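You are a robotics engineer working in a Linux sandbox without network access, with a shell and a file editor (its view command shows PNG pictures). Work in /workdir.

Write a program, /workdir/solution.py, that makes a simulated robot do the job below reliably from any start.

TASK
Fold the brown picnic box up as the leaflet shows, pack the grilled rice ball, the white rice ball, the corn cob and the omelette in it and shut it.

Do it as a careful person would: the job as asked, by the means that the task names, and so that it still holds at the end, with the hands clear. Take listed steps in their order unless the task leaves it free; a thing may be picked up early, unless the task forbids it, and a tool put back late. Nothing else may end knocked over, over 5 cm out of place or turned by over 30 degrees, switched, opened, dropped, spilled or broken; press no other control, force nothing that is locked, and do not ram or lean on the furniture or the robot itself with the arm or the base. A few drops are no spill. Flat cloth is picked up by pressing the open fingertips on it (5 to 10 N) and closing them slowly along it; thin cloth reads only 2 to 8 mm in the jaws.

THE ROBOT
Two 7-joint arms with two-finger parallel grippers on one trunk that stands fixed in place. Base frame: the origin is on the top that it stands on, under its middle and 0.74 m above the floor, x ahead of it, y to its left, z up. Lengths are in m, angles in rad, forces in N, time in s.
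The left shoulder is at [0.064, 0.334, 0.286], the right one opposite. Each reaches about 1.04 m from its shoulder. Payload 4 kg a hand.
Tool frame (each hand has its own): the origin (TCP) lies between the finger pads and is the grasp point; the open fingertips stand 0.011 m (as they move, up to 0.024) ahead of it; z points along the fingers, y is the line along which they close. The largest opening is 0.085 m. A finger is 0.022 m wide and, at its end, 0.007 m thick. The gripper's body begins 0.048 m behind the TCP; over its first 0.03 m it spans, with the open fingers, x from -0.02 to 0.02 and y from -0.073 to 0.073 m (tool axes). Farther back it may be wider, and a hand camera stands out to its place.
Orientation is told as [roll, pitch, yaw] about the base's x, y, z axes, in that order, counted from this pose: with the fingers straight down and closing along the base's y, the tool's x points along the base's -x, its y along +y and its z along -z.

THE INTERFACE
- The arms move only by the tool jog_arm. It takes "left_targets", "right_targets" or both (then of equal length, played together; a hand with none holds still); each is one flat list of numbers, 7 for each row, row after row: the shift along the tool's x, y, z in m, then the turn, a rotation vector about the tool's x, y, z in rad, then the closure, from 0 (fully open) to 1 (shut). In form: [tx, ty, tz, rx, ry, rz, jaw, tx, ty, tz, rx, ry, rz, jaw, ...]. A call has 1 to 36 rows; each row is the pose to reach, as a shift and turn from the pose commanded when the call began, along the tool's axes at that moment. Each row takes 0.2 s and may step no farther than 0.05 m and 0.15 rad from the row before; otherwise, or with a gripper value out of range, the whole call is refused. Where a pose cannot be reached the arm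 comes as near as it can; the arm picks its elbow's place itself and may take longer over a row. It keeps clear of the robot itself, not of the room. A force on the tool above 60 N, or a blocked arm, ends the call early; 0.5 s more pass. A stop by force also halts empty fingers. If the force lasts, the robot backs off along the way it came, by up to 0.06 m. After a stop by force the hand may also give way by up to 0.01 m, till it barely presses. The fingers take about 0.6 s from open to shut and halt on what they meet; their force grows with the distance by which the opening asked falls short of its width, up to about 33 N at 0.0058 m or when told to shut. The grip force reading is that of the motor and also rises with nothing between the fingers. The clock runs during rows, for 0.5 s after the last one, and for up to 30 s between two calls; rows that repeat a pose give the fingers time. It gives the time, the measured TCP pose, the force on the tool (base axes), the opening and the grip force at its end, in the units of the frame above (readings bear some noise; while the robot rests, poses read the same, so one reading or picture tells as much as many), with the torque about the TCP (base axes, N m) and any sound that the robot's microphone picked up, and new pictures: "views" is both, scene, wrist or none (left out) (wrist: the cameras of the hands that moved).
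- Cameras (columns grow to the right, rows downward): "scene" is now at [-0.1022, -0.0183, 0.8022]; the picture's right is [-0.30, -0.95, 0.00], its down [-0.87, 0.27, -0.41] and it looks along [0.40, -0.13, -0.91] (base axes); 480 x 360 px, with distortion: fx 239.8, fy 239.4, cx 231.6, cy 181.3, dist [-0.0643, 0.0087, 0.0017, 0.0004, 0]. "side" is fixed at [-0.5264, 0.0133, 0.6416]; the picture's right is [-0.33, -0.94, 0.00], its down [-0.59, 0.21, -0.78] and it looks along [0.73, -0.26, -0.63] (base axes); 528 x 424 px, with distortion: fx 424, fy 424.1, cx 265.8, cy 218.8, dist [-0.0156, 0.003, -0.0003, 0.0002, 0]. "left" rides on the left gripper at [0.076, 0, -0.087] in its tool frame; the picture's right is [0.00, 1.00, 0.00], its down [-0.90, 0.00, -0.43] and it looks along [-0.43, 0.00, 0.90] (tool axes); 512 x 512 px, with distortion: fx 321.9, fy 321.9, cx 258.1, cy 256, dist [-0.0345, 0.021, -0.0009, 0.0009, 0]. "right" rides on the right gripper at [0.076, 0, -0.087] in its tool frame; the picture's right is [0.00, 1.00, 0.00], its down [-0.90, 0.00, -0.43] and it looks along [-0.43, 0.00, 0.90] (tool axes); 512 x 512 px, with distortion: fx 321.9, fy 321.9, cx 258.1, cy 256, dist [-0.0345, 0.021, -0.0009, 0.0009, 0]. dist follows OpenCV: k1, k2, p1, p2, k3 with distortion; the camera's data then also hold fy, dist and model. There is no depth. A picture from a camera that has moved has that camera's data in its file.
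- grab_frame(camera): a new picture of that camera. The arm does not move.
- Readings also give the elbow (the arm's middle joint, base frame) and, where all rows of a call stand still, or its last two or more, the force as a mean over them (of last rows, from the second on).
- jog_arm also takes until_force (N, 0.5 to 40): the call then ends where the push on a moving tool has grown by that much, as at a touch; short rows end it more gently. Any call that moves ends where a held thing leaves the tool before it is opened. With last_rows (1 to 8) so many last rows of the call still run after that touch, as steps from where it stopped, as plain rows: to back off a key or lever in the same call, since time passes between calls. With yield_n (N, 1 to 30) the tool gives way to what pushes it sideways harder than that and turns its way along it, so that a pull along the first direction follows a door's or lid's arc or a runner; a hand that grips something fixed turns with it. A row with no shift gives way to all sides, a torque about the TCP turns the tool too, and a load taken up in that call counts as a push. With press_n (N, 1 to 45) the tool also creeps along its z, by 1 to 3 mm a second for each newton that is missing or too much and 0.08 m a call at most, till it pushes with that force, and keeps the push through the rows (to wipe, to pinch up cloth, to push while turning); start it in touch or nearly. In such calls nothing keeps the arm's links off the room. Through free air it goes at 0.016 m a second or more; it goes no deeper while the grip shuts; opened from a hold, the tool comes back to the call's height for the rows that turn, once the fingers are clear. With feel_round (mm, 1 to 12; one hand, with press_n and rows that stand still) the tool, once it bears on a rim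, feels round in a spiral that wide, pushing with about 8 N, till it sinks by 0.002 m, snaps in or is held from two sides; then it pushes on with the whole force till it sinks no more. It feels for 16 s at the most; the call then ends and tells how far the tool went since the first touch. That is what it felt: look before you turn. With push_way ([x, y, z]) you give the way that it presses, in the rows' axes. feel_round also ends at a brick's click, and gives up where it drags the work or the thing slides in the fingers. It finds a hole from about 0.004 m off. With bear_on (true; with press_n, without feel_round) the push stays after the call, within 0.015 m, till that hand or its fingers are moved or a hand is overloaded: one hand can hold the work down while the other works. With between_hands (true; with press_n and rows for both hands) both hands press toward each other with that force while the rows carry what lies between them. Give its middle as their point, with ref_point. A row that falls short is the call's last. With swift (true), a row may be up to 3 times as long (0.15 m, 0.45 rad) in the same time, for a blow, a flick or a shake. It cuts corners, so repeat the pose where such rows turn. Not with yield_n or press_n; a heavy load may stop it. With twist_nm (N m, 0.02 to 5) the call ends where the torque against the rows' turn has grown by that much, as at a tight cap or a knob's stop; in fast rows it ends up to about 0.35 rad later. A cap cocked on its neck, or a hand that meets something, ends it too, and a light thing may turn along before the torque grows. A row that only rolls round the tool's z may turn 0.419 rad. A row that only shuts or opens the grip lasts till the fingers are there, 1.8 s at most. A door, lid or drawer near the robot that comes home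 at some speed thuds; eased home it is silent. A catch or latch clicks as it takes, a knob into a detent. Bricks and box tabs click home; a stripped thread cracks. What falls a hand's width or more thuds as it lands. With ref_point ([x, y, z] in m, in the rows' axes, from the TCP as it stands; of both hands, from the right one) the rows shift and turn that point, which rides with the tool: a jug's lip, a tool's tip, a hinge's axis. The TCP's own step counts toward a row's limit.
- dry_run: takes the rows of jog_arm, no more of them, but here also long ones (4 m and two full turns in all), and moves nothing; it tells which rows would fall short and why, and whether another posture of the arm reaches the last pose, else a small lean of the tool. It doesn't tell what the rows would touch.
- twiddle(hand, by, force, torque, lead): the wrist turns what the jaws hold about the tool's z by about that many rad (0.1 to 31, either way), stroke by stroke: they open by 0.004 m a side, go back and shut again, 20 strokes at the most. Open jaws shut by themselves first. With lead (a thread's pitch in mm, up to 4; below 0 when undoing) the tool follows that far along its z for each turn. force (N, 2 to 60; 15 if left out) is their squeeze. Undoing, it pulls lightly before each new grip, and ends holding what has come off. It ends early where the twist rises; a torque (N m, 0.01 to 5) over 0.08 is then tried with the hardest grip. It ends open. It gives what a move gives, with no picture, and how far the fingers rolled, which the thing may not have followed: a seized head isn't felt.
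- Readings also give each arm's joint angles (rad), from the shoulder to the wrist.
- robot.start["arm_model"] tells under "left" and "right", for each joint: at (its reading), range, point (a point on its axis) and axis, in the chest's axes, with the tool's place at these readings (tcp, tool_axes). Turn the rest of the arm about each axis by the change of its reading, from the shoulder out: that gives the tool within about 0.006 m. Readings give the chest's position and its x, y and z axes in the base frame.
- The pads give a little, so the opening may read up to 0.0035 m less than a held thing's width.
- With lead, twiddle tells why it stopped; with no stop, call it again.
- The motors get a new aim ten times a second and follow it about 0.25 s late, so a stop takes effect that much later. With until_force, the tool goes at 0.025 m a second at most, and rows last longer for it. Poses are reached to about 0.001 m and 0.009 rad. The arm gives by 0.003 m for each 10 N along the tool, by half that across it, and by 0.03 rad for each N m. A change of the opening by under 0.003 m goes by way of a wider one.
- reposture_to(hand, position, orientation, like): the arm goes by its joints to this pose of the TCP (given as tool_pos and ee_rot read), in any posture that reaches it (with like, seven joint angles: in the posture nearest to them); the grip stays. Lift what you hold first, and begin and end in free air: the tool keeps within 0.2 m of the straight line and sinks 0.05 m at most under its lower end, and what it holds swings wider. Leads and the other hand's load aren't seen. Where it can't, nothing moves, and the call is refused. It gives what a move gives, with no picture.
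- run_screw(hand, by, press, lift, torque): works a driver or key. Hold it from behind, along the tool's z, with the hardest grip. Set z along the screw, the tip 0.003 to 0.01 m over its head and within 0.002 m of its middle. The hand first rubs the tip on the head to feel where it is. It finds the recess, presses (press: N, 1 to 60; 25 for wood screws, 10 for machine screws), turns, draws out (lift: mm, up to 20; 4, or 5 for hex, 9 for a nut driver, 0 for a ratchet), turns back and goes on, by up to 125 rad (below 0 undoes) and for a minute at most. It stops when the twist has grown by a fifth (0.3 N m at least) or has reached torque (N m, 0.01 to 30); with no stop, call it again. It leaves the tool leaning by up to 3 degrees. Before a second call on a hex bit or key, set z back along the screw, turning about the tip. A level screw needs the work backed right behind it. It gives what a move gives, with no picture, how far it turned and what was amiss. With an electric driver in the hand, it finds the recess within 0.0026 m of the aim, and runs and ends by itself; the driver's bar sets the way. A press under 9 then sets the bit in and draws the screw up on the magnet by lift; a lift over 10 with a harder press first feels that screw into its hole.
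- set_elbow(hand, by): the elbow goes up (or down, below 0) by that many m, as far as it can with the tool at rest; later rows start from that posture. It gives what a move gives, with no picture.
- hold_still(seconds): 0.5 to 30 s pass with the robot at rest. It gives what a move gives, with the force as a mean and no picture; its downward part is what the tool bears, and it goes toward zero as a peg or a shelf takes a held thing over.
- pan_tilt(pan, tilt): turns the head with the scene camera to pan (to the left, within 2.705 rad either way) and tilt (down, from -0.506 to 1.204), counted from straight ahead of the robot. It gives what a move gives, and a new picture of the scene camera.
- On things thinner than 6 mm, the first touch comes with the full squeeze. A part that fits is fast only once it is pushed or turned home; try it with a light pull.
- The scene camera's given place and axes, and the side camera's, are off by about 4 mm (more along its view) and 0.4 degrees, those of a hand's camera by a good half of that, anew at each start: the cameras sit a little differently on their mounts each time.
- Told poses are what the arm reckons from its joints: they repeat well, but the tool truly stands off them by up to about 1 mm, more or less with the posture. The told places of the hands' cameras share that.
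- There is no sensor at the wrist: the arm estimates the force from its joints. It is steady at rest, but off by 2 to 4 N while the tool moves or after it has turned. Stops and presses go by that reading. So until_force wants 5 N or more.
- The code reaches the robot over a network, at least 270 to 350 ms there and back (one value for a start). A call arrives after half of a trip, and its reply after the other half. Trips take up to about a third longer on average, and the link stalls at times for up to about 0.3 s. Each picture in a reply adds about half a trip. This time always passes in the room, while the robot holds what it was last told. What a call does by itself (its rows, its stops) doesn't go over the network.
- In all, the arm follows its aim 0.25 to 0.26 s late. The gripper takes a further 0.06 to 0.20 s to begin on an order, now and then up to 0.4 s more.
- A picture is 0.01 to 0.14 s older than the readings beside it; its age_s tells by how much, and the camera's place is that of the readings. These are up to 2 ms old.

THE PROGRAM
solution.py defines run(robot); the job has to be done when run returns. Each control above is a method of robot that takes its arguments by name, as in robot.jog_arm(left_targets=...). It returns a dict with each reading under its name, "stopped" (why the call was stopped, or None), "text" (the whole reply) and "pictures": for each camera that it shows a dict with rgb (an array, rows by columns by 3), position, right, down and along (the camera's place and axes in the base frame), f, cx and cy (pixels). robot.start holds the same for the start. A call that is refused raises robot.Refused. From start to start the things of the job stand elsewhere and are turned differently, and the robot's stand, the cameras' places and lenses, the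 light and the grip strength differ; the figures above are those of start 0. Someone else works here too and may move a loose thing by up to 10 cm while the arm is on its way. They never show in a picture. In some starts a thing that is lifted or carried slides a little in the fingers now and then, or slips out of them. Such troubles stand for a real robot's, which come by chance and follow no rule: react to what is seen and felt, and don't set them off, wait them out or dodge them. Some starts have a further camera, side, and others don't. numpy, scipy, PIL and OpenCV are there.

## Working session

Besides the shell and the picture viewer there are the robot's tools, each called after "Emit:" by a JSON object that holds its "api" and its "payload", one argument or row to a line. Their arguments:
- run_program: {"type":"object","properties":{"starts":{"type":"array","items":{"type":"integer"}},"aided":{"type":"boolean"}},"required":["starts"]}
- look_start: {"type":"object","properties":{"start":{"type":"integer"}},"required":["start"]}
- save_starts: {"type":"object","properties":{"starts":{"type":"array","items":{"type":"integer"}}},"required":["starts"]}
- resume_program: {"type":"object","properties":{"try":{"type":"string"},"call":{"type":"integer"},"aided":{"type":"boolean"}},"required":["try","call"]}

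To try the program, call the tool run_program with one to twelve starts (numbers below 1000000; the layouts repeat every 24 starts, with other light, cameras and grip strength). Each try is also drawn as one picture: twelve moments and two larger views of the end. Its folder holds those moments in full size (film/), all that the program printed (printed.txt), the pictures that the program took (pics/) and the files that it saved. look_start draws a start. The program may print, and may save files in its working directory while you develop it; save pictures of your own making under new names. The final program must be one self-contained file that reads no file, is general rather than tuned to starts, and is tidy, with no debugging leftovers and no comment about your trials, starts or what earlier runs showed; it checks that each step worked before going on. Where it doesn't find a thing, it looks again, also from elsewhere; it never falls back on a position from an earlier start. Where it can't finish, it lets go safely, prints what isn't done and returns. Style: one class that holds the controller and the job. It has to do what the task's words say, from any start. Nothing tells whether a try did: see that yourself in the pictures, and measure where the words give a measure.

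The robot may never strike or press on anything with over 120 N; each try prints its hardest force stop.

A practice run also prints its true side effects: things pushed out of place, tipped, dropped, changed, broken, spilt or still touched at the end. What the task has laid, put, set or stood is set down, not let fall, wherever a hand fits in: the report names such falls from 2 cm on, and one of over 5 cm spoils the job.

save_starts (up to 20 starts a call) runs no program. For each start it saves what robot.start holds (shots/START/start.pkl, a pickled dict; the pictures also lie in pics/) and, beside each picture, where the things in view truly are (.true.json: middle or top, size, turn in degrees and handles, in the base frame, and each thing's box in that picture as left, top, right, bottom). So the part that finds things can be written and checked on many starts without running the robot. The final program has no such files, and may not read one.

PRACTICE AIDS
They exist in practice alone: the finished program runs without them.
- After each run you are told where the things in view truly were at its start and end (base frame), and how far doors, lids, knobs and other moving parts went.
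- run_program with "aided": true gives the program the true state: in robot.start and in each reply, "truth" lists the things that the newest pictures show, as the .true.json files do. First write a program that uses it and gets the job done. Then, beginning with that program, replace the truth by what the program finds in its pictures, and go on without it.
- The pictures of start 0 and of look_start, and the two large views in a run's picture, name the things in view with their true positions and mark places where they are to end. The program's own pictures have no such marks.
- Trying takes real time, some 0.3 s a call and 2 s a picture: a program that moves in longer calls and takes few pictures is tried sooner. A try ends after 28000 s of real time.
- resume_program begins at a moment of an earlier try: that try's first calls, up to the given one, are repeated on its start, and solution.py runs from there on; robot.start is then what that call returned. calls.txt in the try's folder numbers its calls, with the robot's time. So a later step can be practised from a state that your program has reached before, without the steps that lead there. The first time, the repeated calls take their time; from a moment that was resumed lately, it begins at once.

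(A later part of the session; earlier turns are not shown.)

```bash
cd /workdir; cat src/a_head.py src/b_strokes.py
```

```text
"""Fold a flat card blank into a picnic box, pack four foods in it and shut it.

One hand holds the box down while the other works a crease. Card springs back, so each crease is
folded well past square. Every stroke is planned against a model of the robot and its surroundings,
the box is shifted when a stroke is out of reach, and each result is measured in the cameras.

Box frame: origin on the table under the middle of the floor, x to the right side, y to the lid.
"""
import itertools
from collections import namedtuple

import cv2
import numpy as np
from scipy import ndimage, optimize
from scipy.spatial.transform import Rotation

HANDS = ("left", "right")
OTHER = {"left": "right", "right": "left"}
EX, EY, EZ = np.eye(3)
FINGERS_DOWN = np.diag([-1.0, 1.0, -1.0])
MAX_OPENING = 0.085

# Spheres (x, y, z, radius; tool frame) that cover a hand. The first four are the finger pads.
FINGER_SHUT = np.array([[0, .003, .013, .012], [0, .006, -.008, .015], [0, .018, -.034, .022], [0, .038, -.063, .027]])
FINGER_OPEN = np.array([[0, .046, .000, .012], [0, .049, -.021, .015], [0, .055, -.047, .022], [0, .050, -.080, .027]])
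HAND_BODY = np.array([[0, 0, -.075, .033], [0, 0, -.12, .042], [0, 0, -.16, .042], [0, 0, -.205, .042],
                      [0, 0, -.255, .05], [.079, 0, -.1, .028], [-.04, 0, -.102, .028],
                      [.066, .025, -.155, .027], [.066, -.025, -.155, .027]])
PADS = 4
# Spheres (fraction of the link, radius) along the upper arm and the forearm.
UPPER_ARM = np.array([[.2, .062], [.36, .052], [.52, .052], [.68, .052], [.84, .06], [1, .068]])
FOREARM = np.array([[.2, .06], [.4, .05], [.6, .045], [.8, .05], [1, .056]])
JOINT_LEVER = np.array([.6, .7, .45, .5, .3, .33, .12])

# Panels of the blank: parent, a point of the crease, the way out from it, and the flat outline (mm).
CARD, WALL, LID = 0.0032, 0.0509, 0.163
Panel = namedtuple("Panel", "parent hinge out outline")


def _panels():
    def whole(half):
        return half + [(-x, y) for x, y in half[::-1]]

    table = {
        "floor": (None, (0, 0), (1, 0), whole([(86.6, -86.6), (86.6, 86.6)])),
        "front": ("floor", (0, -86.6), (0, -1), whole([(87, -137.7), (87, -86.6)])),
        "ridge": ("front", (0, -137.7), (0, -1), whole([(84, -144.5), (84, -137.7)])),
        "inner": ("ridge", (0, -144.5), (0, -1), whole([(82, -195), (84, -144.5)])),
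        "back": ("floor", (0, 86.6), (0, 1), whole([(87, 86.6), (87, 137.5)])),
        "lid": ("back", (0, 137.5), (0, 1), whole([(82, 137.5), (82, 300.5)])),
        "flap": ("lid", (0, 300.5), (0, 1), whole([(78, 300.5), (67, 343)])),
    }
    for name, s in (("right", 1), ("left", -1)):
        for part, parent, hinge, out, outline in (
                ("side", "floor", (86.6, 0), (1, 0), [(86.6, -83.3), (138, -83.3), (138, 83.3), (86.6, 83.3)]),
                ("front ear", name + " side", (113, -83.3), (0, -1),
                 [(90, -143), (126, -143), (136.5, -120), (136.5, -83.3), (90, -83.3)]),
                ("back ear", name + " side", (113, 83.3), (0, 1),
                 [(90, 83.3), (136.5, 83.3), (136.5, 120), (126, 141.5), (90, 141.5)]),
                ("wing", "lid", (82, 233), (1, 0),
                 [(82, 142), (96, 146), (112, 164), (125, 190), (125, 277), (82, 294)])):
            table[f"{name} {part}"] = (parent, (s * hinge[0], hinge[1]), (s * out[0], out[1]),
                                       [(s * x, y) for x, y in outline][::s])
    return {name: Panel(parent, np.array([hinge[0] / 1000, hinge[1] / 1000, CARD / 2]), np.array([*out, 0.0]),
                        np.array([[x / 1000, y / 1000, CARD / 2] for x, y in outline]))
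            for name, (parent, hinge, out, outline) in table.items()}


PANELS = _panels()
TABLE_HALF = np.array([0.35, 0.6])
LEAFLET_SLOPE = 60.5
MARGIN = 0.006
ARM_MARGIN = 0.02
HOVER = 0.085
TIP_HALF = np.array([0.011, 0.004])
LEANS = (0, -14, 14, -27, 27, -40, 40)
EAR_PINCH = 0.004
HOLD_FORCE = 38
FOOD_SQUEEZE = 0.004
ARM_GIVE = np.array([0.0007, 0.0007, 0.00033])

# A stroke is a chain of tool poses with the opening at each and the rows that each leg takes at least.
Stroke = namedtuple("Stroke", "poses openings rows penalty")
# A move is a stroke given to a hand, with the joint angles and covering spheres at each pose.
Move = namedtuple("Move", "hand stroke joints spheres cost")


class Trouble(Exception):
    """A step could not be carried out."""


def turn(axis, degrees):
    return Rotation.from_rotvec(np.asarray(axis, float) * np.radians(degrees)).as_matrix()


def pose(position=(0, 0, 0), axes=np.eye(3)):
    matrix = np.eye(4)
    matrix[:3, :3], matrix[:3, 3] = axes, position
    return matrix


def flat_pose(x, y, yaw):
    return pose((x, y, 0), turn(EZ, yaw))


def yaw_of(frame):
    return np.degrees(np.arctan2(frame[1, 0], frame[0, 0]))


def shift_and_turn(first, last):
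    """The shift and the rotation vector that lead from one pose to another, in the axes of the first."""
    leg = np.linalg.inv(first) @ last
    return np.concatenate([leg[:3, 3], Rotation.from_matrix(leg[:3, :3]).as_rotvec()])


def placed(frame, points):
    return np.asarray(points) @ frame[:3, :3].T + frame[:3, 3]


def unit(vectors):
    return vectors / np.maximum(np.linalg.norm(vectors, axis=-1, keepdims=True), 1e-9)


def wrapped(angles):
    return (angles + np.pi) % (2 * np.pi) - np.pi


def panel_frames(angles):
    """The transform that takes each panel from the flat blank to its place at these crease angles."""
    frames = {"floor": np.eye(4)}
    for name, panel in PANELS.items():
        if panel.parent:
            axes = turn(np.cross(panel.out, EZ), angles.get(name, 0))
            frames[name] = frames[panel.parent] @ pose(panel.hinge - axes @ panel.hinge, axes)
    return frames


def block(frame, low, high):
    """An obstacle that fills the span between two corners of a frame."""
    low, high = np.asarray(low, float), np.asarray(high, float)
    return frame @ pose((low + high) / 2), (high - low) / 2


def panel_blocks(box, angles, names=PANELS):
    frames = panel_frames(angles)
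    return [block(box @ frames[name], PANELS[name].outline.min(0) - EZ * CARD / 2,
                  PANELS[name].outline.max(0) + EZ * CARD / 2) for name in names]


def block_gap(spheres, blocks):
    """The least gap between each set of spheres (..., n, 4) and the blocks."""
    flat = spheres.reshape(-1, 4).astype(np.float32).T
    least = np.full(flat.shape[1], 9, np.float32)
    for frame, half in blocks:
        axes = frame[:3, :3].T
        local = axes.astype(np.float32) @ flat[:3] - (axes @ frame[:3, 3]).astype(np.float32)[:, None]
        beyond = np.maximum(np.abs(local) - half.astype(np.float32)[:, None], 0)
        least = np.minimum(least, (beyond * beyond).sum(0))
    return (np.sqrt(least) - flat[3]).reshape(spheres.shape[:-1]).min(-1)


def sphere_gap(spheres, others):
    """The least gap between each set of spheres (..., n, 4) and all the other spheres."""
    a, b = spheres.reshape(-1, 4).astype(np.float32), others.reshape(-1, 4).astype(np.float32)
    squared = (a[:, :3] ** 2).sum(1)[:, None] + (b[:, :3] ** 2).sum(1) - 2 * a[:, :3] @ b[:, :3].T
    gaps = (np.sqrt(np.maximum(squared, 0)) - b[:, 3]).min(1) - a[:, 3]
    return gaps.reshape(spheres.shape[:-1]).min(-1)


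def crowding(gap):
    """What it costs to pass an obstacle at this gap."""
    return 30 * np.maximum(0.03 - gap, 0)


def tip_reach(opening):
    """How far the fingertips stand ahead of the TCP."""
    return np.sqrt(0.0575 ** 2 - (opening / 2 - 0.0057) ** 2) - 0.0332


def hand_spheres(tools, openings):
    share = np.broadcast_to(openings, tools.shape[:-2])[..., None, None] / MAX_OPENING
    finger = FINGER_SHUT + share * (FINGER_OPEN - FINGER_SHUT)
    fingers = np.repeat(finger, 2, axis=-2)
    fingers[..., 1::2, 1] *= -1
    local = np.concatenate([fingers, np.broadcast_to(HAND_BODY, tools.shape[:-2] + HAND_BODY.shape)], -2)
    local[..., :3] = local[..., :3] @ np.swapaxes(tools[..., :3, :3], -1, -2) + tools[..., None, :3, 3]
    return local


def link_spheres(points):
    """Spheres along the upper arm and the forearm, from the joint points (n, 7, 3)."""
    parts = []
    for first, last, cover in ((1, 3, UPPER_ARM), (3, 5, FOREARM)):
        middles = points[:, None, first] + cover[:, :1] * (points[:, None, last] - points[:, None, first])
        parts.append(np.concatenate([middles, np.broadcast_to(cover[:, 1:], middles.shape[:2] + (1,))], -1))
    return np.concatenate(parts, 1)


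def stroke(keys, penalty=0.0):
    """A stroke from (place of the middle of the fingertips, tool axes, opening, rows) for each pose."""
    return Stroke(np.array([pose(tip - axes[:, 2] * tip_reach(opening), axes) for tip, axes, opening, _ in keys]),
                  np.array([key[2] for key in keys], float), np.array([key[3] for key in keys]), penalty)


def attitude(out, spin, lean):
    """Fingers down and closing along out, spun about the vertical, then leant about out."""
    return turn(out, lean) @ turn(EZ, np.degrees(np.arctan2(out[1], out[0])) - 90 + spin) @ FINGERS_DOWN


def tip_extent(axes, direction):
    """How far the end of the shut fingers spreads from its middle in this direction."""
    return np.abs(direction @ axes[:, :2]) @ TIP_HALF


def on_face(radius, degrees):
    """Outward distance and height of a point on the outer face of a panel folded by so much."""
    c, s = np.cos(np.radians(degrees)), np.sin(np.radians(degrees))
    return np.array([radius * c + CARD / 2 * s, radius * s + CARD / 2 * (1 - c)])


def edge_lift(length):
    """The way (outward distance, height, rows) of a fingertip that raises a flat panel by its edge.

    The finger presses on the edge and takes it half way up by friction, then takes it again lower down.
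    """
    def along_arc(*keys):
        return [(*(on_face(length, degrees) - [press, drop]), rows) for degrees, press, drop, rows in keys]

    return ([(length + .008, HOVER, 1), (length + .008, .005, 1), (length + .006, -.002, 2)]
            + along_arc((0, .015, .002, 4), (0, .015, 0, 1), (20, .016, 0, 6), (45, .016, .002, 5))
            + [(length + .004, .025, 3), (length + .006, .003, 3)]
            + along_arc((20, .010, .014, 3), (45, .009, .014, 4), (70, .004, .015, 4)))


def crease_way(length):
    """The way of a fingertip that raises a flat panel and presses it right over, to spring back square."""
    radius = length - .012
    over = [(*on_face(radius, degrees), 3) for degrees in (95, 125, 150, 170)]
    return edge_lift(length) + over + [(*on_face(radius, 135), 3), (0, radius, 3), (.008, HOVER, 4)]


def side_way():
    """The way that creases a side wall, then eases it back so that its ears will swing clear of the floor."""
    return crease_way(.0514)[:-1] + [(.008, .062, 2), (-.038, .062, 2), (-.038, .038, 2), (-.018, .038, 3),
                                     (-.018, .038, 2), (-.03, .04, 2), (-.03, HOVER, 2)]


def front_way():
    """The way of a fingertip that raises the front wall by the inner wall and rolls that over the ears."""
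    length = .1085
    way = [(length + .008, HOVER, 1), (length + .008, .005, 1), (length + .006, -.002, 2), (length - .01, -.002, 4)]
    way += [(*on_face(length - press, degrees), rows)
            for degrees, press, rows in ((0, .01, 1), (10, .011, 6), (25, .011, 5), (42, .01, 5))]
    way += [(length - .004, .055, 3), (length + .007, .035, 2), (length + .007, .003, 3)]
    way += [(*(on_face(length - press, degrees) - [0, .016]), 4)
            for degrees, press in ((10, .009), (30, .009), (52, .008), (72, .008))]
    way += [(*(on_face(.037, degrees) + [0, .052]), 4) for degrees in (110, 145)]
    way += [(-.042, .054, 3), (-.054, .051, 2), (-.054, .04, 3), (-.05, .028, 3), (-.048, .008, 3)]
    return way


def crease_strokes(name, way, places, rolls=(4, 16)):
    """Strokes that take the sharp, narrow side of the shut fingers along a way across a crease."""
    panel = PANELS[name]
    strokes = []
    for place, spin, lean, roll in itertools.product(places, (90, 270), LEANS, rolls):
        axes = turn(np.cross(panel.out, EZ), roll) @ attitude(panel.out, spin, lean)
        origin = (panel.hinge * [1, 1, 0] + np.abs(np.cross(EZ, panel.out)) * place
                  + TIP_HALF[0] * axes[:, 0] * np.sign(axes[:, 0] @ panel.out) + EZ * TIP_HALF[1] * abs(axes[2, 1]))
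        strokes.append(stroke([(origin + panel.out * u + EZ * z, axes, 0, rows) for u, z, rows in way],
                              (lean / 50) ** 2 + 4 * abs(place) + abs(roll) / 100))
    return strokes


def ear_strokes(name):
    """Strokes that sweep an ear round with one finger and pinch it flat onto its side wall."""
    ear, side = PANELS[name], PANELS[PANELS[name].parent]
    # Outward place of the sweeping finger's pad, place of its near edge past the crease, height, opening, rows.
    way = [(.058, .022, HOVER + .015, 0, 1), (.058, .022, .038, 0, 3), (.025, .028, .038, 0, 2), (.000, .034, .038, .02, 3),
           (-.022, .020, .038, .040, 3), (-.032, .000, .038, .046, 3), (-.028, -.022, .038, .036, 3),
           (-.018, -.033, .038, .023, 3), (-.007, -.038, .038, EAR_PINCH, 3), (-.007, -.038, .038, EAR_PINCH, 3),
           (-.030, -.030, .038, .030, 4), (-.034, -.012, .038, .034, 3), (-.034, .000, .046, .034, 3),
           (-.034, .000, .06, .044, 2), (-.034, .000, HOVER + .015, .044, 2)]
    strokes = []
    for spin, lean, roll in itertools.product((0, 180), LEANS, (0, 14)):
        axes, tilt = attitude(side.out, spin, lean), turn(np.cross(EZ, side.out), roll)
        half_width = TIP_HALF[0] * (1 + abs(np.sin(np.radians(lean)))) / np.cos(np.radians(lean))
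        keys = [(side.hinge + tilt @ (side.out * (a + opening / 2) + EZ * z + axes[:, 2] * .014
                                      + ear.out * (abs(ear.hinge[1]) + b + half_width)), tilt @ axes, opening, rows)
                for a, b, z, opening, rows in way]
        strokes.append(stroke(keys, (lean / 45) ** 2 + roll / 60))
    return strokes


def grip_strokes(walls):
    """Strokes that take hold of one of these upright walls from above."""
    strokes = []
    for name, place, spin, lean in itertools.product(walls, (0, -.045, .045), (0, 180), LEANS):
        wall = PANELS[name]
        axes = attitude(wall.out, spin, lean)
        spot = wall.hinge + np.cross(EZ, wall.out) * place + EZ * .04 + axes[:, 2] * .014
        strokes.append(stroke([(spot + EZ * z, axes, opening, 3) for z, opening in ((.06, .04), (0, .04), (0, 0))],
                              (lean / 45) ** 2))
    return strokes


def carrying(grip, shifts):
    """A stroke that takes hold as the given one does, moves the box by the shifts and lets go again."""
    poses, openings, rows, penalty = grip
    return Stroke(np.concatenate([poses, np.array(shifts) @ poses[-1], shifts[-1] @ poses[::-1]]),
                  np.concatenate([openings, np.full(len(shifts), openings[-1]), openings[::-1]]),
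                  np.concatenate([rows, np.full(len(shifts), 4), rows[::-1]]), penalty)


def leaning_attitudes(tilts, spins):
    """Tool axes with the fingers down or tilted all round, each with its tilt."""
    return [(turn(turn(EZ, bearing)[0], tilt) @ turn(EZ, spin) @ FINGERS_DOWN, tilt) for tilt in tilts
            for bearing in (range(0, 360, 30) if tilt else [0]) for spin in spins]


def press_strokes(spots):
    """Strokes that set the shut fingertips down on the card at one of the spots (x, y, penalty)."""
    return [stroke([(np.array([x, y, z + tip_extent(axes, EZ)]), axes, 0, 3) for z in (HOVER, CARD)],
                   penalty + (tilt / 65) ** 2)
            for axes, tilt in leaning_attitudes((0, 18, 33, 48), range(0, 360, 45)) for x, y, penalty in spots]


def clear_of_card(strokes, states, names=PANELS, gap=0.005):
    """The strokes that touch no raised panel in any of these states of the box."""
    covers = hand_spheres(np.array([s.poses for s in strokes]), np.array([s.openings for s in strokes]))
    raised = [b for angles in states for b in panel_blocks(np.eye(4), angles, names) if b[0][2, 3] > 2 * CARD]
    return [s for s, room in zip(strokes, block_gap(covers, raised).min(1)) if room > gap]


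def on_lid(back, lid, radius=LID):
    """Outward distance from the back crease and height of a point on the lid's outer face."""
    return WALL * np.array([np.cos(np.radians(back)), np.sin(np.radians(back))]) + on_face(radius, back + lid)


def raise_strokes():
    """Strokes that take the upright flap and draw the back wall up by it, with the lid kept taut."""
    # Angle of the back wall, stretch, lift and opening.
    way = ([(0, 0, .06, .05), (0, 0, 0, .05), (0, 0, 0, 0)] + [(back, .003, 0, 0) for back in (12, 25, 38, 52, 66, 79, 92)]
           + [(74, 0, 0, 0), (56, 0, 0, 0), (56, 0, 0, .07), (56, 0, .06, .07)])
    strokes = []
    for place, spin, lean, first_roll in itertools.product((0, -.03, .03), (0, 180), LEANS, (0, 20)):
        keys = []
        for back, stretch, lift, opening in way:
            tilt = turn(EX, first_roll + (26 - first_roll) * back / 92)
            axes = tilt @ attitude(EY, spin, lean)
            crease = PANELS["back"].hinge + EX * place + turn(EX, back) @ EY * (WALL + LID + stretch)
            keys.append((crease + tilt @ EZ * .031 + axes[:, 2] * .014 + EZ * lift, axes, opening, 3))
        strokes.append(stroke(keys, (lean / 45) ** 2))
    return strokes


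def shut_way(rest):
    """The way of a fingertip that lowers the lid, slips over on to the flap, tucks that in and presses home."""
    way = [(*(on_lid(rest, 0) + [.025, z]), 3) for z in (.05, -.012)]
    way += [(*on_lid(*at), 4) for at in ((rest, 0, .148), (62, 4, .146), (77, 9, .14), (88, 18, .132), (92, 32, .128),
                                         (92, 46, .13), (92, 58, .134), (91, 70, .14))]
    way += [(-.156, .108, 3), (-.178, .107, 3), (-.193, .090, 3), (-.180, .082, 4), (-.173, .078, 3), (-.178, .057, 3)]
    return way + [(-.196, .059, 2), (-.196, .115, 3), (-.15, .115, 3), (-.15, .075, 3), (-.15, .050, 5), (-.15, .115, 4)]


def backstop_strokes():
    """Strokes that stand the shut fingers behind the back wall."""
    return crease_strokes("back", [(.02, .125, 1), (.02, .04, 3), (.003, .04, 3)], (0,), (-4, -18, -32))


def food_strokes(width, level, ways, lean):
    """Strokes that take hold of a food of this width, which lies at this level, closing along one of the ways."""
    return [stroke([(EZ * (level + z), attitude(turn(EZ, way)[:, 1], 0, lean), opening, rows) for z, opening, rows in (
        (.1, width + .024, 1), (.008, width + .024, 4), (.008, width - FOOD_SQUEEZE, 4), (.1, width - FOOD_SQUEEZE, 5))],
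        (lean / 40) ** 2) for way in ways]
```

```bash
cd /workdir; cat src/c_ctrl.py
```

```text
class PicnicPacker:
    def __init__(self, robot):
        self.robot = robot
        self.reading = robot.start
        self.arms = {hand: self.upright_arm(robot.start["arm_model"][hand]) for hand in HANDS}
        self.aim = {hand: self.tool(hand) for hand in HANDS}
        self.opening = {hand: min(self.reading[hand + "_gripper_width"], MAX_OPENING) for hand in HANDS}
        self.random = np.random.default_rng(0)
        self.table = self.leaflet = self.board = self.box = None
        self.angles = {}
        self.hold = None
        self.sounds = ""

    # ---------------------------------------------------------------- kinematics

    def upright_arm(self, model):
        """The arm's joint points, axis signs and tool pose with all joints at zero."""
        frame, points, signs = pose(self.reading["chest position"]), [], []
        for point, axis, angle in zip(model["point"], unit(np.array(model["axis"])), model["at"]):
            points.append(placed(frame, point))
            signs.append(np.sign((frame[:3, :3] @ axis).sum()))
            axes = turn(axis, -np.degrees(angle))
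            frame = frame @ pose(point - axes @ point, axes)
        tool = frame @ pose(model["tcp"], np.array(model["tool_axes"]).T)
        return {"points": np.array(points + [tool[:3, 3]]), "signs": np.array(signs),
                "axes": np.round(tool[:3, :3]), "range": np.array(model["range"])}

    def forward(self, hand, joints):
        """Tool poses, joint points and joint axes for a batch of joint angles."""
        arm, count = self.arms[hand], len(joints)
        x, y, z = (np.tile(axis, (count, 1)) for axis in np.eye(3))
        at = np.tile(arm["points"][0], (count, 1))
        cos, sin = np.cos(joints), np.sin(joints) * arm["signs"]
        points, axes = [], []
        for i, link in enumerate(np.diff(arm["points"], axis=0)):
            c, s = cos[:, i, None], sin[:, i, None]
            points.append(at)
            axes.append((y if i % 2 else z) * arm["signs"][i])
            if i % 2:
                z, x = c * z + s * x, c * x - s * z
            else:
                x, y = c * x + s * y, c * y - s * x
            at = at + link[0] * x + link[1] * y + link[2] * z
        tools = np.tile(np.eye(4), (count, 1, 1))
        tools[:, :3, :3], tools[:, :3, 3] = np.stack([x, y, z], -1) @ arm["axes"], at
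        return tools, np.stack(points, 1), np.stack(axes, 1)

    def postures(self, hand, tools):
        """Rough joint angles for the tool poses at several elbow places, and the pose that each is for."""
        arm = self.arms[hand]
        heights = arm["points"][:, 2]
        upper, fore, wrist = np.diff(heights[[1, 3, 5, 7]])
        shoulder = np.append(arm["points"][0, :2], heights[1])
        spans = tools[:, :3, 3] - wrist * tools[:, :3, 2] - shoulder
        lengths = np.linalg.norm(spans, axis=1)
        near = np.flatnonzero((lengths > 0.24) & (lengths < upper + fore - 0.002))
        which, swivel, branch = (grid.ravel() for grid in np.meshgrid(near, [0.05, -.4, .4, -.8, .8], [1, -1]))
        line, length = unit(spans[which]), lengths[which, None]
        up = unit(EZ - line * line[:, 2:])
        along = (upper ** 2 - fore ** 2 + length ** 2) / (2 * length)
        elbow = line * along + np.sqrt(upper ** 2 - along ** 2) * (
            up * np.cos(swivel)[:, None] + np.cross(line, up) * np.sin(swivel)[:, None])
        joints = np.zeros((len(which), 7))
        if len(which):
            joints[:, 0] = np.arctan2(branch * elbow[:, 1], branch * elbow[:, 0])
            joints[:, 1] = branch * np.arccos(elbow[:, 2] / upper)
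            so_far = Rotation.from_euler("ZY", joints[:, :2])
            forearm = so_far.inv().apply(unit(spans[which] - elbow))
            joints[:, 2], joints[:, 3] = np.arctan2(forearm[:, 1], forearm[:, 0]), np.arccos(forearm[:, 2])
            so_far = so_far * Rotation.from_euler("ZY", joints[:, 2:4])
            rest = so_far.inv().as_matrix() @ tools[which, :3, :3] @ arm["axes"].T
            joints[:, 4] = np.arctan2(rest[:, 1, 2], rest[:, 0, 2])
            joints[:, 5] = np.arccos(np.clip(rest[:, 2, 2], -1, 1))
            joints[:, 6] = np.arctan2(rest[:, 2, 1], -rest[:, 2, 0])
        natural = np.abs(joints[:, 2]) < 1.9
        return (joints * arm["signs"])[natural], which[natural]

    def tracked(self, hand, joints, tools):
        """Where the joints end when the tool is jogged to the poses, and whether it gets there freely."""
        for share in (0.5, 1, 1, 1):
            now, points, axes = self.forward(hand, joints)
            twist = np.cross(now[:, :3, :3], tools[:, :3, :3], axis=1).sum(2) / 2
            miss = np.concatenate([tools[:, :3, 3] - now[:, :3, 3], twist], 1)
            columns = np.concatenate([np.cross(axes, now[:, None, :3, 3] - points), axes], 2)
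            square = np.swapaxes(columns, 1, 2) @ columns + 1e-5 * np.eye(6)
            joints = joints + share * (columns @ np.linalg.solve(square, miss[..., None]))[..., 0]
        return joints, (np.linalg.norm(miss, axis=1) < 0.004) & (self.joint_room(hand, joints) > 0)

    def joint_room(self, hand, joints):
        low, high = self.arms[hand]["range"].T
        return np.minimum(joints - low - [.06, .06, .06, .25, .06, .06, .06], high - 0.04 - joints).min(-1)

    # ---------------------------------------------------------------- obstacles

    def spheres(self, hand, joints, openings):
        tools, points, _ = self.forward(hand, joints)
        return np.concatenate([hand_spheres(tools, openings), link_spheres(points)], 1)

    def present_spheres(self, hand):
        return self.spheres(hand, self.joints(hand)[None], self.opening[hand])[0]

    def column(self, hand):
        """Spheres that cover the fixed foot of an arm, up to its shoulder."""
        x, y, _ = self.arms[hand]["points"][0]
        return np.array([[x, y, z, r] for z, r in ((.02, .052), (.06, .052), (.1, .05), (.14, .05), (.18, .052),
                                                   (.23, .06), (.285, .068))])

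    def surroundings(self):
        """Blocks for the camera post and for the table with what stands on and around it."""
        base = np.eye(4)
        blocks = [block(base, (-2, -2, -1), (2, 2, 0)), block(base, (-.042, -.042, 0), (.042, .042, .07)),
                  block(base, (-.1, -.03, .03), (.075, .03, .1)), block(base, (-.25, -.09, .7), (-.07, .09, .9)),
                  block(pose((0, 0, .06), turn(EY, -13)), (-.016, -.016, 0), (.016, .016, .72))]
        if self.table is not None:
            blocks += [block(self.table, (-2, -2, -1), (2, -.85, 2)), block(self.table, (.35, -2, -1), (2, 2, .37)),
                       block(self.table, (-.02, -.9, -1), (.35, -.66, .4))]
        if self.leaflet is not None:
            sheet = self.leaflet @ pose(axes=turn(EX, LEAFLET_SLOPE))
            blocks += [block(sheet, (-.212, 0, -.01), (.212, .3, .002)),
                       block(self.leaflet, (-.212, .09, 0), (.212, .2, .17))]
        if self.board is not None:
            blocks += [block(self.board, (-.05, -.16, 0), (.05, .16, .012)),
                       block(self.board, (-.035, -.155, 0), (.035, .155, .04))]
        return blocks

    def hand_gap(self, spheres, blocks):
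        """Room round the hand; its pads may touch the table, which is the first block."""
        columns = np.concatenate([self.column(hand) for hand in HANDS])
        above = (spheres[..., PADS:, 2] - spheres[..., PADS:, 3]).min(-1) + 0.015
        return np.minimum(np.minimum(block_gap(spheres, blocks[1:]), sphere_gap(spheres, columns)), above)

    def link_gap(self, hand, links, blocks):
        return np.minimum(block_gap(links, blocks), sphere_gap(links, self.column(OTHER[hand])))

    # ---------------------------------------------------------------- planning

    def moves(self, strokes, frame, hands=HANDS):
        """All ways to play one of these strokes (of equal length, given in the frame), best first."""
        blocks = self.surroundings()
        tools = frame @ np.array([stroke.poses for stroke in strokes])
        covers = hand_spheres(tools, np.array([stroke.openings for stroke in strokes]))
        room = self.hand_gap(covers, blocks).min(1)
        clear = np.flatnonzero(room > MARGIN)
        found = []
        for hand in hands:
            joints, which = self.postures(hand, tools[clear, 0])
            which = clear[which]
            gap, chain, links = room[which], np.zeros((len(which), 0, 7)), np.zeros((len(which), 0, 11, 4))
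            for k in range(tools.shape[1]):
                if not len(which):
                    break
                joints, good = self.tracked(hand, joints, tools[which, k])
                now = link_spheres(self.forward(hand, joints)[1])
                gap = np.minimum(gap, self.link_gap(hand, now, blocks))
                good &= gap > MARGIN
                chain, links = np.append(chain, joints[:, None], 1)[good], np.append(links, now[:, None], 1)[good]
                joints, which, gap = joints[good], which[good], gap[good]
            if len(which):
                costs = (crowding(gap) + 2 * np.maximum(0.2 - self.joint_room(hand, chain).min(1), 0)
                         + 0.15 * np.linalg.norm((chain[:, 0] - self.joints(hand)) * JOINT_LEVER, axis=1))
                whole = np.concatenate([covers[which], links], 2)
                found += [Move(hand, strokes[i]._replace(poses=tools[i]), chain[n], whole[n],
                               costs[n] + strokes[i].penalty) for n, i in enumerate(which)]
        return sorted(found, key=lambda move: move.cost)

    def pair(self, works, holds):
        """The best working move and holding move that keep clear of each other, with their cost."""
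        best = None
        for hand in HANDS:
            partners = [move for move in holds if move.hand != hand]
            own = [move for move in works if move.hand == hand]
            if not partners:
                continue
            partners = partners[:40] + partners[40::len(partners) // 160 + 1]
            resting = np.array([move.spheres[-1] for move in partners])
            costs = np.array([move.cost for move in partners])
            for work in own[:10] + own[10::len(own) // 25 + 1]:
                bound = best[0] if best else np.inf
                alive = np.flatnonzero(work.cost + costs < bound)
                gaps = np.full(len(alive), 1.0)
                count = len(work.spheres)
                for k in sorted(range(count), key=lambda k: (k % 4, -k)):
                    gaps = np.minimum(gaps, sphere_gap(resting[alive], work.spheres[k]))
                    keep = (gaps > ARM_MARGIN) & (work.cost + costs[alive] + crowding(gaps) < bound)
                    alive, gaps = alive[keep], gaps[keep]
                totals = work.cost + costs[alive] + crowding(gaps)
                for n in np.argsort(totals):
                    if sphere_gap(partners[alive[n]].spheres, work.spheres[[0, -1]]).min() > ARM_MARGIN:
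                        best = totals[n], work, partners[alive[n]]
                        break
        return best

    def route(self, hand, first, last, other):
        """Joint waypoints from first to last past all obstacles and the other arm's spheres, or None."""
        blocks = self.surroundings()
        if self.box is not None:
            blocks += panel_blocks(self.box, self.angles)
        low, high = self.arms[hand]["range"].T

        def gaps(joints):
            spheres = self.spheres(hand, joints, self.opening[hand])
            fist, links = spheres[:, :-11], spheres[:, -11:]
            folded = np.linalg.norm(fist[:, :, None, :3] - links[:, None, :4, :3], axis=-1) - fist[:, :, None, 3]
            return np.min([self.hand_gap(fist, blocks), self.link_gap(hand, links, blocks),
                           sphere_gap(spheres, other), folded.min((1, 2)) - 0.055,
                           fist[..., 2].min(1) - 0.04], axis=0)

        def span(a, b):
            return np.linalg.norm((a - b) * JOINT_LEVER, axis=-1)

        ends = gaps(np.array([first, last])) - 0.004

        def free(a, b):
            line = np.linspace(a, b, int(span(a, b) / 0.015) + 2)
            need = np.minimum(ends[0] + 0.05 * span(line, first), ends[1] + 0.05 * span(line, last))
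            return bool(np.all(gaps(line) > np.minimum(need, 0.03)))

        if ends[1] < 0:
            return None
        if free(first, last):
            return [first, last]
        trees = [[[first]], [[last]]]
        for attempt in range(1200):
            grown, facing = trees[attempt % 2], trees[1 - attempt % 2]
            target = first + self.random.random() * (last - first)
            target = np.clip(target + self.random.normal(size=7) * min(0.25 + attempt / 300, 1.5), low + .1, high - .1)
            chain = min(grown, key=lambda chain: span(chain[-1], target))
            target = chain[-1] + (target - chain[-1]) * min(1, 0.25 / span(chain[-1], target))
            if not free(chain[-1], target):
                continue
            grown.append(chain + [target])
            meeting = min(facing, key=lambda chain: span(chain[-1], target))
            if free(target, meeting[-1]):
                way = (grown[-1] + meeting[::-1])[::-1 if attempt % 2 else 1]
                for _ in range(2):
                    way = [q for a, b in zip(way, way[1:]) for q in np.linspace(a, b, 3, endpoint=False)] + way[-1:]
                    short, i = way[:1], 0
                    while i < len(way) - 1:
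                        i = next((k for k in range(len(way) - 1, i + 1, -1) if free(way[i], way[k])), i + 1)
                        short.append(way[i])
                    way = short[::-1]
                return way
        return None

    # ---------------------------------------------------------------- moving

    def tool(self, hand):
        axes = Rotation.from_euler("xyz", self.reading[hand + "_ee_rot"]).as_matrix() @ FINGERS_DOWN
        return pose(self.reading[hand + "_tool_pos"], axes)

    def joints(self, hand):
        return np.array(self.reading[hand + "_joint angles"])

    def force(self, hand):
        return np.array(self.reading[hand + "_ft_force"])

    def jog(self, hand, poses, openings=None, rows=1, partner=None, **options):
        """Take the tool through the poses in straight lines, and the other through the partner poses.

        Returns why it stopped early, if it did.
        """
        openings = np.broadcast_to(self.opening[hand] if openings is None else openings, len(poses))
        ways = {hand: poses} if partner is None else {hand: poses, OTHER[hand]: partner}
        steps, before, width = [], self.aim, self.opening[hand]
        for k, (opening, least) in enumerate(zip(openings, np.broadcast_to(rows, len(poses)))):
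            legs = {side: shift_and_turn(before[side], way[k]) for side, way in ways.items()}
            count = max(least, *(int(max(np.linalg.norm(leg[:3]) / 0.025, np.linalg.norm(leg[3:]) / 0.12)) + 1
                                 for leg in legs.values()))
            for share in np.arange(1, count + 1) / count:
                steps.append(({side: before[side] @ pose(leg[:3] * share, Rotation.from_rotvec(leg[3:] * share).as_matrix())
                               for side, leg in legs.items()}, width + share * (opening - width)))
            before, width = steps[-1]
        for first in range(0, len(steps), 36):
            targets = {side + "_targets": [] for side in ways}
            for goals, self.opening[hand] in steps[first:first + 36]:
                for side, goal in goals.items():
                    targets[side + "_targets"] += [*shift_and_turn(self.aim[side], goal).tolist(),
                                                   float(np.clip(1 - self.opening[side] / MAX_OPENING, 0, 1))]
            self.reading = self.robot.jog_arm(**targets, **options)
            self.sounds += self.reading["text"]
            self.aim.update(goals)
            if self.reading["stopped"] or "out of reach" in self.reading["text"]:
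                self.aim.update({side: self.tool(side) for side in ways})
                return self.reading["stopped"] or "out of reach"
        return None

    def set_opening(self, hand, opening):
        if abs(opening - self.opening[hand]) > 1e-4:
            self.opening[hand] = opening
            self.jog(hand, [self.aim[hand]])

    def follow(self, hand, way):
        """Drive the joints through the waypoints, in legs short enough to stay on the planned line."""
        for a, b in zip(way, way[1:]):
            for joints in np.linspace(a, b, int(np.linalg.norm((b - a) * JOINT_LEVER) / 0.4) + 2)[1:]:
                goal = self.forward(hand, joints[None])[0][0]
                tilt = Rotation.from_matrix(goal[:3, :3] @ FINGERS_DOWN).as_euler("xyz")
                try:
                    self.reading = self.robot.reposture_to(hand=hand, position=goal[:3, 3].tolist(),
                                                           orientation=tilt.tolist(), like=joints.tolist())
                except self.robot.Refused as refusal:
                    raise Trouble(f"the {hand} arm would not move ({refusal})")
                if self.reading["stopped"] or np.abs(self.joints(hand) - joints).max() > 0.2:
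                    self.aim[hand] = self.tool(hand)
                    raise Trouble(f"the {hand} arm did not arrive ({self.reading['stopped']})")
                self.aim[hand] = goal

    def rest_posture(self, hand):
        """Joint angles that hold the hand high up, out of the way of the other arm and of the view."""
        blocks = self.surroundings()
        sign = self.arms[hand]["signs"][0]
        choices = np.array([[sign * swing, lean, 0, 1.5, 0, 1.4, self.joints(hand)[6]]
                            for swing in np.linspace(-2.6, 2.6, 27) for lean in (-0.3, -0.1, 0.1)])
        spheres = self.spheres(hand, choices, MAX_OPENING)
        room = np.minimum(block_gap(spheres, blocks), sphere_gap(spheres, self.present_spheres(OTHER[hand])))
        outward = sign * choices[:, 0] * np.sign(self.arms[hand]["points"][0, 1])
        return choices[np.argmax(30 * np.minimum(room, 0.07) - np.abs(outward - 0.7))]

    def travel(self, goals):
        """Bring each hand to its joint angles, setting one arm aside first where they block each other."""
        orders = [[(hand, goals[hand]) for hand in order] for order in itertools.permutations(goals)]
        orders += [[(OTHER[legs[0][0]], self.rest_posture(OTHER[legs[0][0]]))] + legs for legs in orders
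                   if not self.hold]
        for legs in orders:
            at, ways = {hand: self.joints(hand) for hand in HANDS}, []
            for hand, goal in legs:
                other = self.spheres(OTHER[hand], at[OTHER[hand]][None], self.opening[OTHER[hand]])
                way = self.route(hand, at[hand], goal, other)
                if way is None:
                    break
                ways.append((hand, way))
                at[hand] = goal
            else:
                for hand, way in ways:
                    self.follow(hand, way)
                return
        raise Trouble("there is no clear way for the arms")

    def play(self, move, first=1, last=None, shift=np.eye(4)):
        """Play a stretch of a move's stroke, shifted by as much as its object has since moved."""
        poses, openings, rows, _ = move.stroke
        stopped = self.jog(move.hand, shift @ poses[first:last], openings[first:last], rows[first:last])
        if stopped:
            raise Trouble(f"the {move.hand} hand was stopped ({stopped})")
```

```bash
cd /workdir; cat src/e_job.py src/dev.py; cat e9_shut.py; cat mk
```

```text
    # ---------------------------------------------------------------- folding

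    def press_down(self, hand, force):
        """Press the fingertips, which touch the card, down with about this force."""
        for _ in range(4):
            missing = force - self.force(hand)[2]
            if abs(missing) < 0.12 * force:
                return
            self.jog(hand, [pose(-EZ * missing / 2900) @ self.aim[hand]] * 2, rows=2)

    def bear_on(self, hand, push, unloaded):
        """Make the fingertips, which touch the card, push on it with about this force vector."""
        axes = self.aim[hand][:3, :3]
        for _ in range(4):
            missing = push + self.force(hand) - unloaded
            if np.linalg.norm(missing) < 4:
                return
            self.jog(hand, [pose(axes @ (ARM_GIVE * (missing @ axes))) @ self.aim[hand]] * 2, rows=2)
            print('  bear', (self.box[:3,:3].T@(self.force(hand)-unloaded)).round(1))

    def let_go(self):
        if self.hold:
            hand, self.hold = self.hold.hand, None
            self.jog(hand, [pose(EZ * height) @ self.aim[hand] for height in (0.012, HOVER + 0.005)], rows=2)

    def fold_plan(self, name, angles):
        """The strokes that fold a panel, those that hold the box meanwhile, and the angles that result."""
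        s = -1 if name.startswith("left") else 1
        if name.endswith("side"):
            works = crease_strokes(name, side_way(), (0, -.035, .035, -.065, .065))
            spots = [(s * x, y, 3 * abs(y)) for x in (-.055, -.01) for y in (-.11, -.055, 0, .055, .11)]
            passing, result = [{name: 100}, {name: 140}], {name: 74}
        elif name.endswith("ear"):
            works = ear_strokes(name)
            spots = [(s * x, y, 0) for x in (-.035, .01) for y in (-.17, -.115, -.04, .04, .115, .19)]
            passing, result = [{name: 45}, {name: 90}, {name: 135}], {name: 90}
        elif name == "front":
            works = clear_of_card(crease_strokes(name, front_way(), (0, -.015, .015), (16,)), [angles], ("left side", "right side"))
            spots = [(x, y, 6 * abs(x)) for x in (-.03, 0, .03) for y in (0.04, .07)]
            passing, result = [{"front": 100, "ridge": 30, "inner": 30}], {"front": 50, "ridge": 20, "inner": 20}
        elif name.endswith("wing"):
            works = crease_strokes(name, crease_way(.043), (0, -.028, .028))
            spots = [(s * x, y, 8 * abs(y - .23)) for x in (-.055, -.01) for y in (.115, .16, .22, .275)]
            passing, result = [{name: 100}, {name: 170}], {name: 92}
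        else:
            works = crease_strokes(name, crease_way(.0425), (0, .02))
            spots = [(x, y, 3 * abs(x)) for x in (-.045, 0, .045) for y in (.15, .19, .225)]
            passing, result = [{name: 100}, {name: 170}], {name: 92}
        holds = clear_of_card(press_strokes(spots), [angles] + [{**angles, **state} for state in passing])
        return works, [holds[i] for i in self.random.permutation(len(holds))], {**angles, **result}

    def fold(self, name):
        works, holds, result = self.fold_plan(name, self.angles)
        best = self.pair(self.moves(works, self.box), self.moves(holds[:1000], self.box))
        if best is None:
            raise Trouble("no pair for " + name)
        cost, work, hold = best
        self.let_go()
        for move in (hold, work):
            self.set_opening(move.hand, move.stroke.openings[0])
        self.travel({hold.hand: hold.joints[0], work.hand: work.joints[0]})
        planned = self.box
        self.find_box()
        shift = self.box @ np.linalg.inv(planned)
        unloaded = self.force(hold.hand)
        self.play(hold, shift=shift)
        self.hold = hold
        self.bear_on(hold.hand, -EZ * HOLD_FORCE, unloaded)
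        if name.endswith(("side", "wing", "flap")):
            self.play(work, last=16, shift=shift)
            self.press_down(work.hand, 28)
            self.robot.hold_still(seconds=6)
            self.play(work, first=16, shift=shift)
        else:
            self.play(work, shift=shift)
        self.angles = result
        return best


    def carry_box(self, goal):
        first = np.array([*self.box[:2, 3], yaw_of(self.box)])
        shifts = [np.linalg.inv(self.box) @ flat_pose(*at) for at in np.linspace(first, goal, 6)]
        grips = grip_strokes([name for name in ("left side", "right side") if self.angles.get(name, 0) > 60])
        move = self.moves([carrying(grip, shifts) for grip in grips], self.box)[0]
        self.let_go()
        self.set_opening(move.hand, move.stroke.openings[0])
        self.travel({move.hand: move.joints[0], OTHER[move.hand]: self.rest_posture(OTHER[move.hand])})
        self.play(move)
        self.box = flat_pose(*goal)

import pickle, time
np.set_printoptions(precision=3, suppress=True, linewidth=200)
TN = {'front wall': 'front', 'wall top': 'ridge', 'inner wall': 'inner', 'back wall': 'back', 'lid flap': 'flap',
      'left lid wing': 'left wing', 'right lid wing': 'right wing'}
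LAY = LAYOUTS_HERE
def true_state(things):
    T = {t['name']: t for t in things}
    ang = {TN.get(n[17:], n[17:]): t['now'] for n, t in T.items() if 'now' in t and n.startswith('brown')}
    b = T.get('brown picnic box')
    if b is None: return None, ang, T
    A, B = [[0, 0]], [b['centre'][:2]]
    for n, t in T.items():
        k = TN.get(n[17:], n[17:])
        if 'pivot' in t and k in PANELS:
            p = PANELS[k].parent; ok = True
            while p != 'floor': ok &= p in ang; p = PANELS[p].parent
            if ok and 'wing' not in k:
                A.append(placed(panel_frames(ang)[PANELS[k].parent], PANELS[k].hinge)[:2]); B.append(t['pivot'][:2])
    A, B = np.array(A, float), np.array(B); yaw = b['yaw']
    if len(A) > 2:
        a, c = A - A.mean(0), B - B.mean(0)
        yaw = np.degrees(np.arctan2((a[:, 0] * c[:, 1] - a[:, 1] * c[:, 0]).sum(), (a * c).sum()))
    c = B.mean(0) - turn(EZ, yaw)[:2, :2] @ A.mean(0)
    if 'back' not in ang and 'lid' in ang:
        p = placed(np.linalg.inv(flat_pose(*c, yaw)), T['brown picnic box lid']['pivot']); ang['back'] = np.degrees(np.arctan2(p[2] - .0016, p[1] - .0866))
    return flat_pose(*c, yaw), ang, T
def short(ang): return ' '.join(f"{''.join(w[0] for w in k.split()) if ' ' in k else k}={v:.0f}" for k, v in sorted(ang.items()) if abs(v) > 1)
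def fp(b): return f"({b[0,3]*1000:.1f},{b[1,3]*1000:.1f},{yaw_of(b):.1f})"
ARM = ARM_HERE
class Dev(PicnicPacker):
    def __init__(self, robot):
        if 'arm_model' not in robot.start: robot.start['arm_model'] = ARM
        super().__init__(robot)
    def say(self, hand, t=''):
        T = np.linalg.inv(self.box) @ self.tool(hand); A = np.linalg.inv(self.box) @ self.aim[hand]; w = self.reading[hand + '_gripper_width']
        print(t, hand[0], 'tip', ((T[:3, 3] + T[:3, 2] * tip_reach(min(w, .085))) * 1000).round(1), 'err', ((T - A)[:3, 3] * 1000).round(1),
              'F', (self.box[:3, :3].T @ self.force(hand)).round(1), 'w', w)
    def layout(self, i):
        L = LAY[i % 24]
        self.table, self.leaflet, self.board, self.box = (flat_pose(*L[k]) for k in ('table', 'leaflet', 'board', 'box'))
    def truth(self, cams=('scene', 'left', 'right'), say=None):
        th = []
        for c in cams: th += self.robot.grab_frame(camera=c)['truth']
        box, ang, self.T = true_state(th)
        if box is not None: self.box = box
        self.angles.update(ang)
        if say: print(say, 't', self.reading['clock'], fp(self.box), 'tilt', self.T.get('brown picnic box', {}).get('tilt'), short(ang))
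    def find_box(self): self.truth(('scene',))
    def describe(self, m):
        R = self.box[:3, :3].T @ m.stroke.poses[1][:3, :3]
        return f"{m.hand[0]} at {placed(np.linalg.inv(self.box), m.stroke.poses[1][:3,3])[:2]} z{R[:,2].round(2)} x{R[:,0].round(1)}"
    def extra(self):
        s = {l[:150] for l in self.sounds.replace('clock:', '\nclock:').split('\n') if l and not l.startswith(('clock', 'left_', 'right_', 'chest', 'head', 'left joints', 'right joints'))}
        self.sounds = ''
        if s: print('   >', s)
    stepwise = False
    def play(self, move, first=1, last=None, shift=np.eye(4)):
        n = len(move.stroke.poses)
        if not self.stepwise or n < 4: return super().play(move, first, last, shift)
        if self.stepwise > 1: super().play(move, first, self.stepwise, shift); first = self.stepwise
        for k in range(n)[first:last]:
            super().play(move, k, k + 1, shift)
            h = move.hand; ang = dict(self.angles); self.truth(('scene', h, OTHER[h]))
            T = np.linalg.inv(self.box) @ self.tool(h); w = self.reading[h + '_gripper_width']
            print(k, ((T[:3, 3] + T[:3, 2] * tip_reach(min(w, .085))) * 1000).round(0), 'F', (self.box[:3, :3].T @ self.force(h)).round(0), 'w %.1f' % (w * 1000),
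                  fp(self.box), short({a: v for a, v in self.angles.items() if abs(v - ang.get(a, 0)) > 1.5}))
    def resume_hold(self, hand):
        self.hold = Move(hand, None, None, None, 0)


def run(robot):
    d = Dev(robot); d.layout(5)
    d.angles.update({n: 90 for n in PANELS}); d.truth()
    A,B='right','left'; box=d.box
    way=[(*(on_lid(90,70,.06)+[0,.04]),1),(*on_lid(91,72,.06),4),(*on_lid(93,76,.06),4),(*(on_lid(95,90,.06)-[0,.004]),4)]
    other=d.present_spheres(A)
    hold=next(m for m in d.moves(crease_strokes('back',way,(0,),(-32,-45)),d.box,(B,)) if sphere_gap(m.spheres,other).min()>.008)
    d.travel({B:hold.joints[0]}); pass
    def at(h,u,z):
        ax=d.aim[h][:3,:3]; x=ax[:,0]*np.sign(ax[:,0]@box[:3,1])
        return pose(placed(box,[0,.0866+u,z])+(.011 if h==A else -.011)*x+EZ*.004*abs(ax[2,1])-ax[:,2]*tip_reach(0),ax)
    def go(a,b,t=''):
        d.jog(A,[d.aim[A] if a is None else at(A,*a)],rows=4,partner=[d.aim[B] if b is None else at(B,*b)])
        d.truth(); print(t,fp(d.box),short({k:d.angles[k] for k in ('back','lid','flap')}),*((box[:3,:3].T@d.force(h)).round() for h in (A,B))); d.extra()
    go(None,on_lid(90,69,.06),'on')
    go((-.14,.125),None,'A off')
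    go((-.205,.125),None); go((-.205,.075),None)
    go((-.175,.075),None,'push'); go((-.162,.075),on_lid(94,70,.06),'push')
    go((-.166,.057),on_lid(94,77,.06),'down')
    go((-.19,.06),None,'A off')
    go(None,on_lid(95,84,.06),'press');go(None,on_lid(96,84,.06)-[0,.006],'press');go(None,on_lid(98,82,.06)-[0,.012],'press')
    robot.hold_still(seconds=10)
    go(None,on_lid(93,87,.06)-[0,.005],'ease'); go(None,on_lid(90,90,.06),'ease'); go(None,on_lid(90,90,.06)+[0,.004],'ease'); go(None,on_lid(90,90,.06)+[0,.012],'off'); go(None,on_lid(90,90,.06)+[0,.04],'off')
#!/bin/bash
# ./mk [experiment file] : build solution.py (with dev helpers if an experiment is given) and lib.py
cd /workdir
cat src/a_head.py src/b_*.py src/c_*.py $(ls src/d_*.py 2>/dev/null) src/e_job.py > core.py
python3 -c "
open('lib.py','w').write(open('core.py').read()+open('src/dev.py').read().replace('LAYOUTS_HERE',open('lay.txt').read()).replace('ARM_HERE',open('armmodel.txt').read()))"
if [ -n "$1" ]; then cat lib.py $1 > solution.py; else cp core.py solution.py; fi
```

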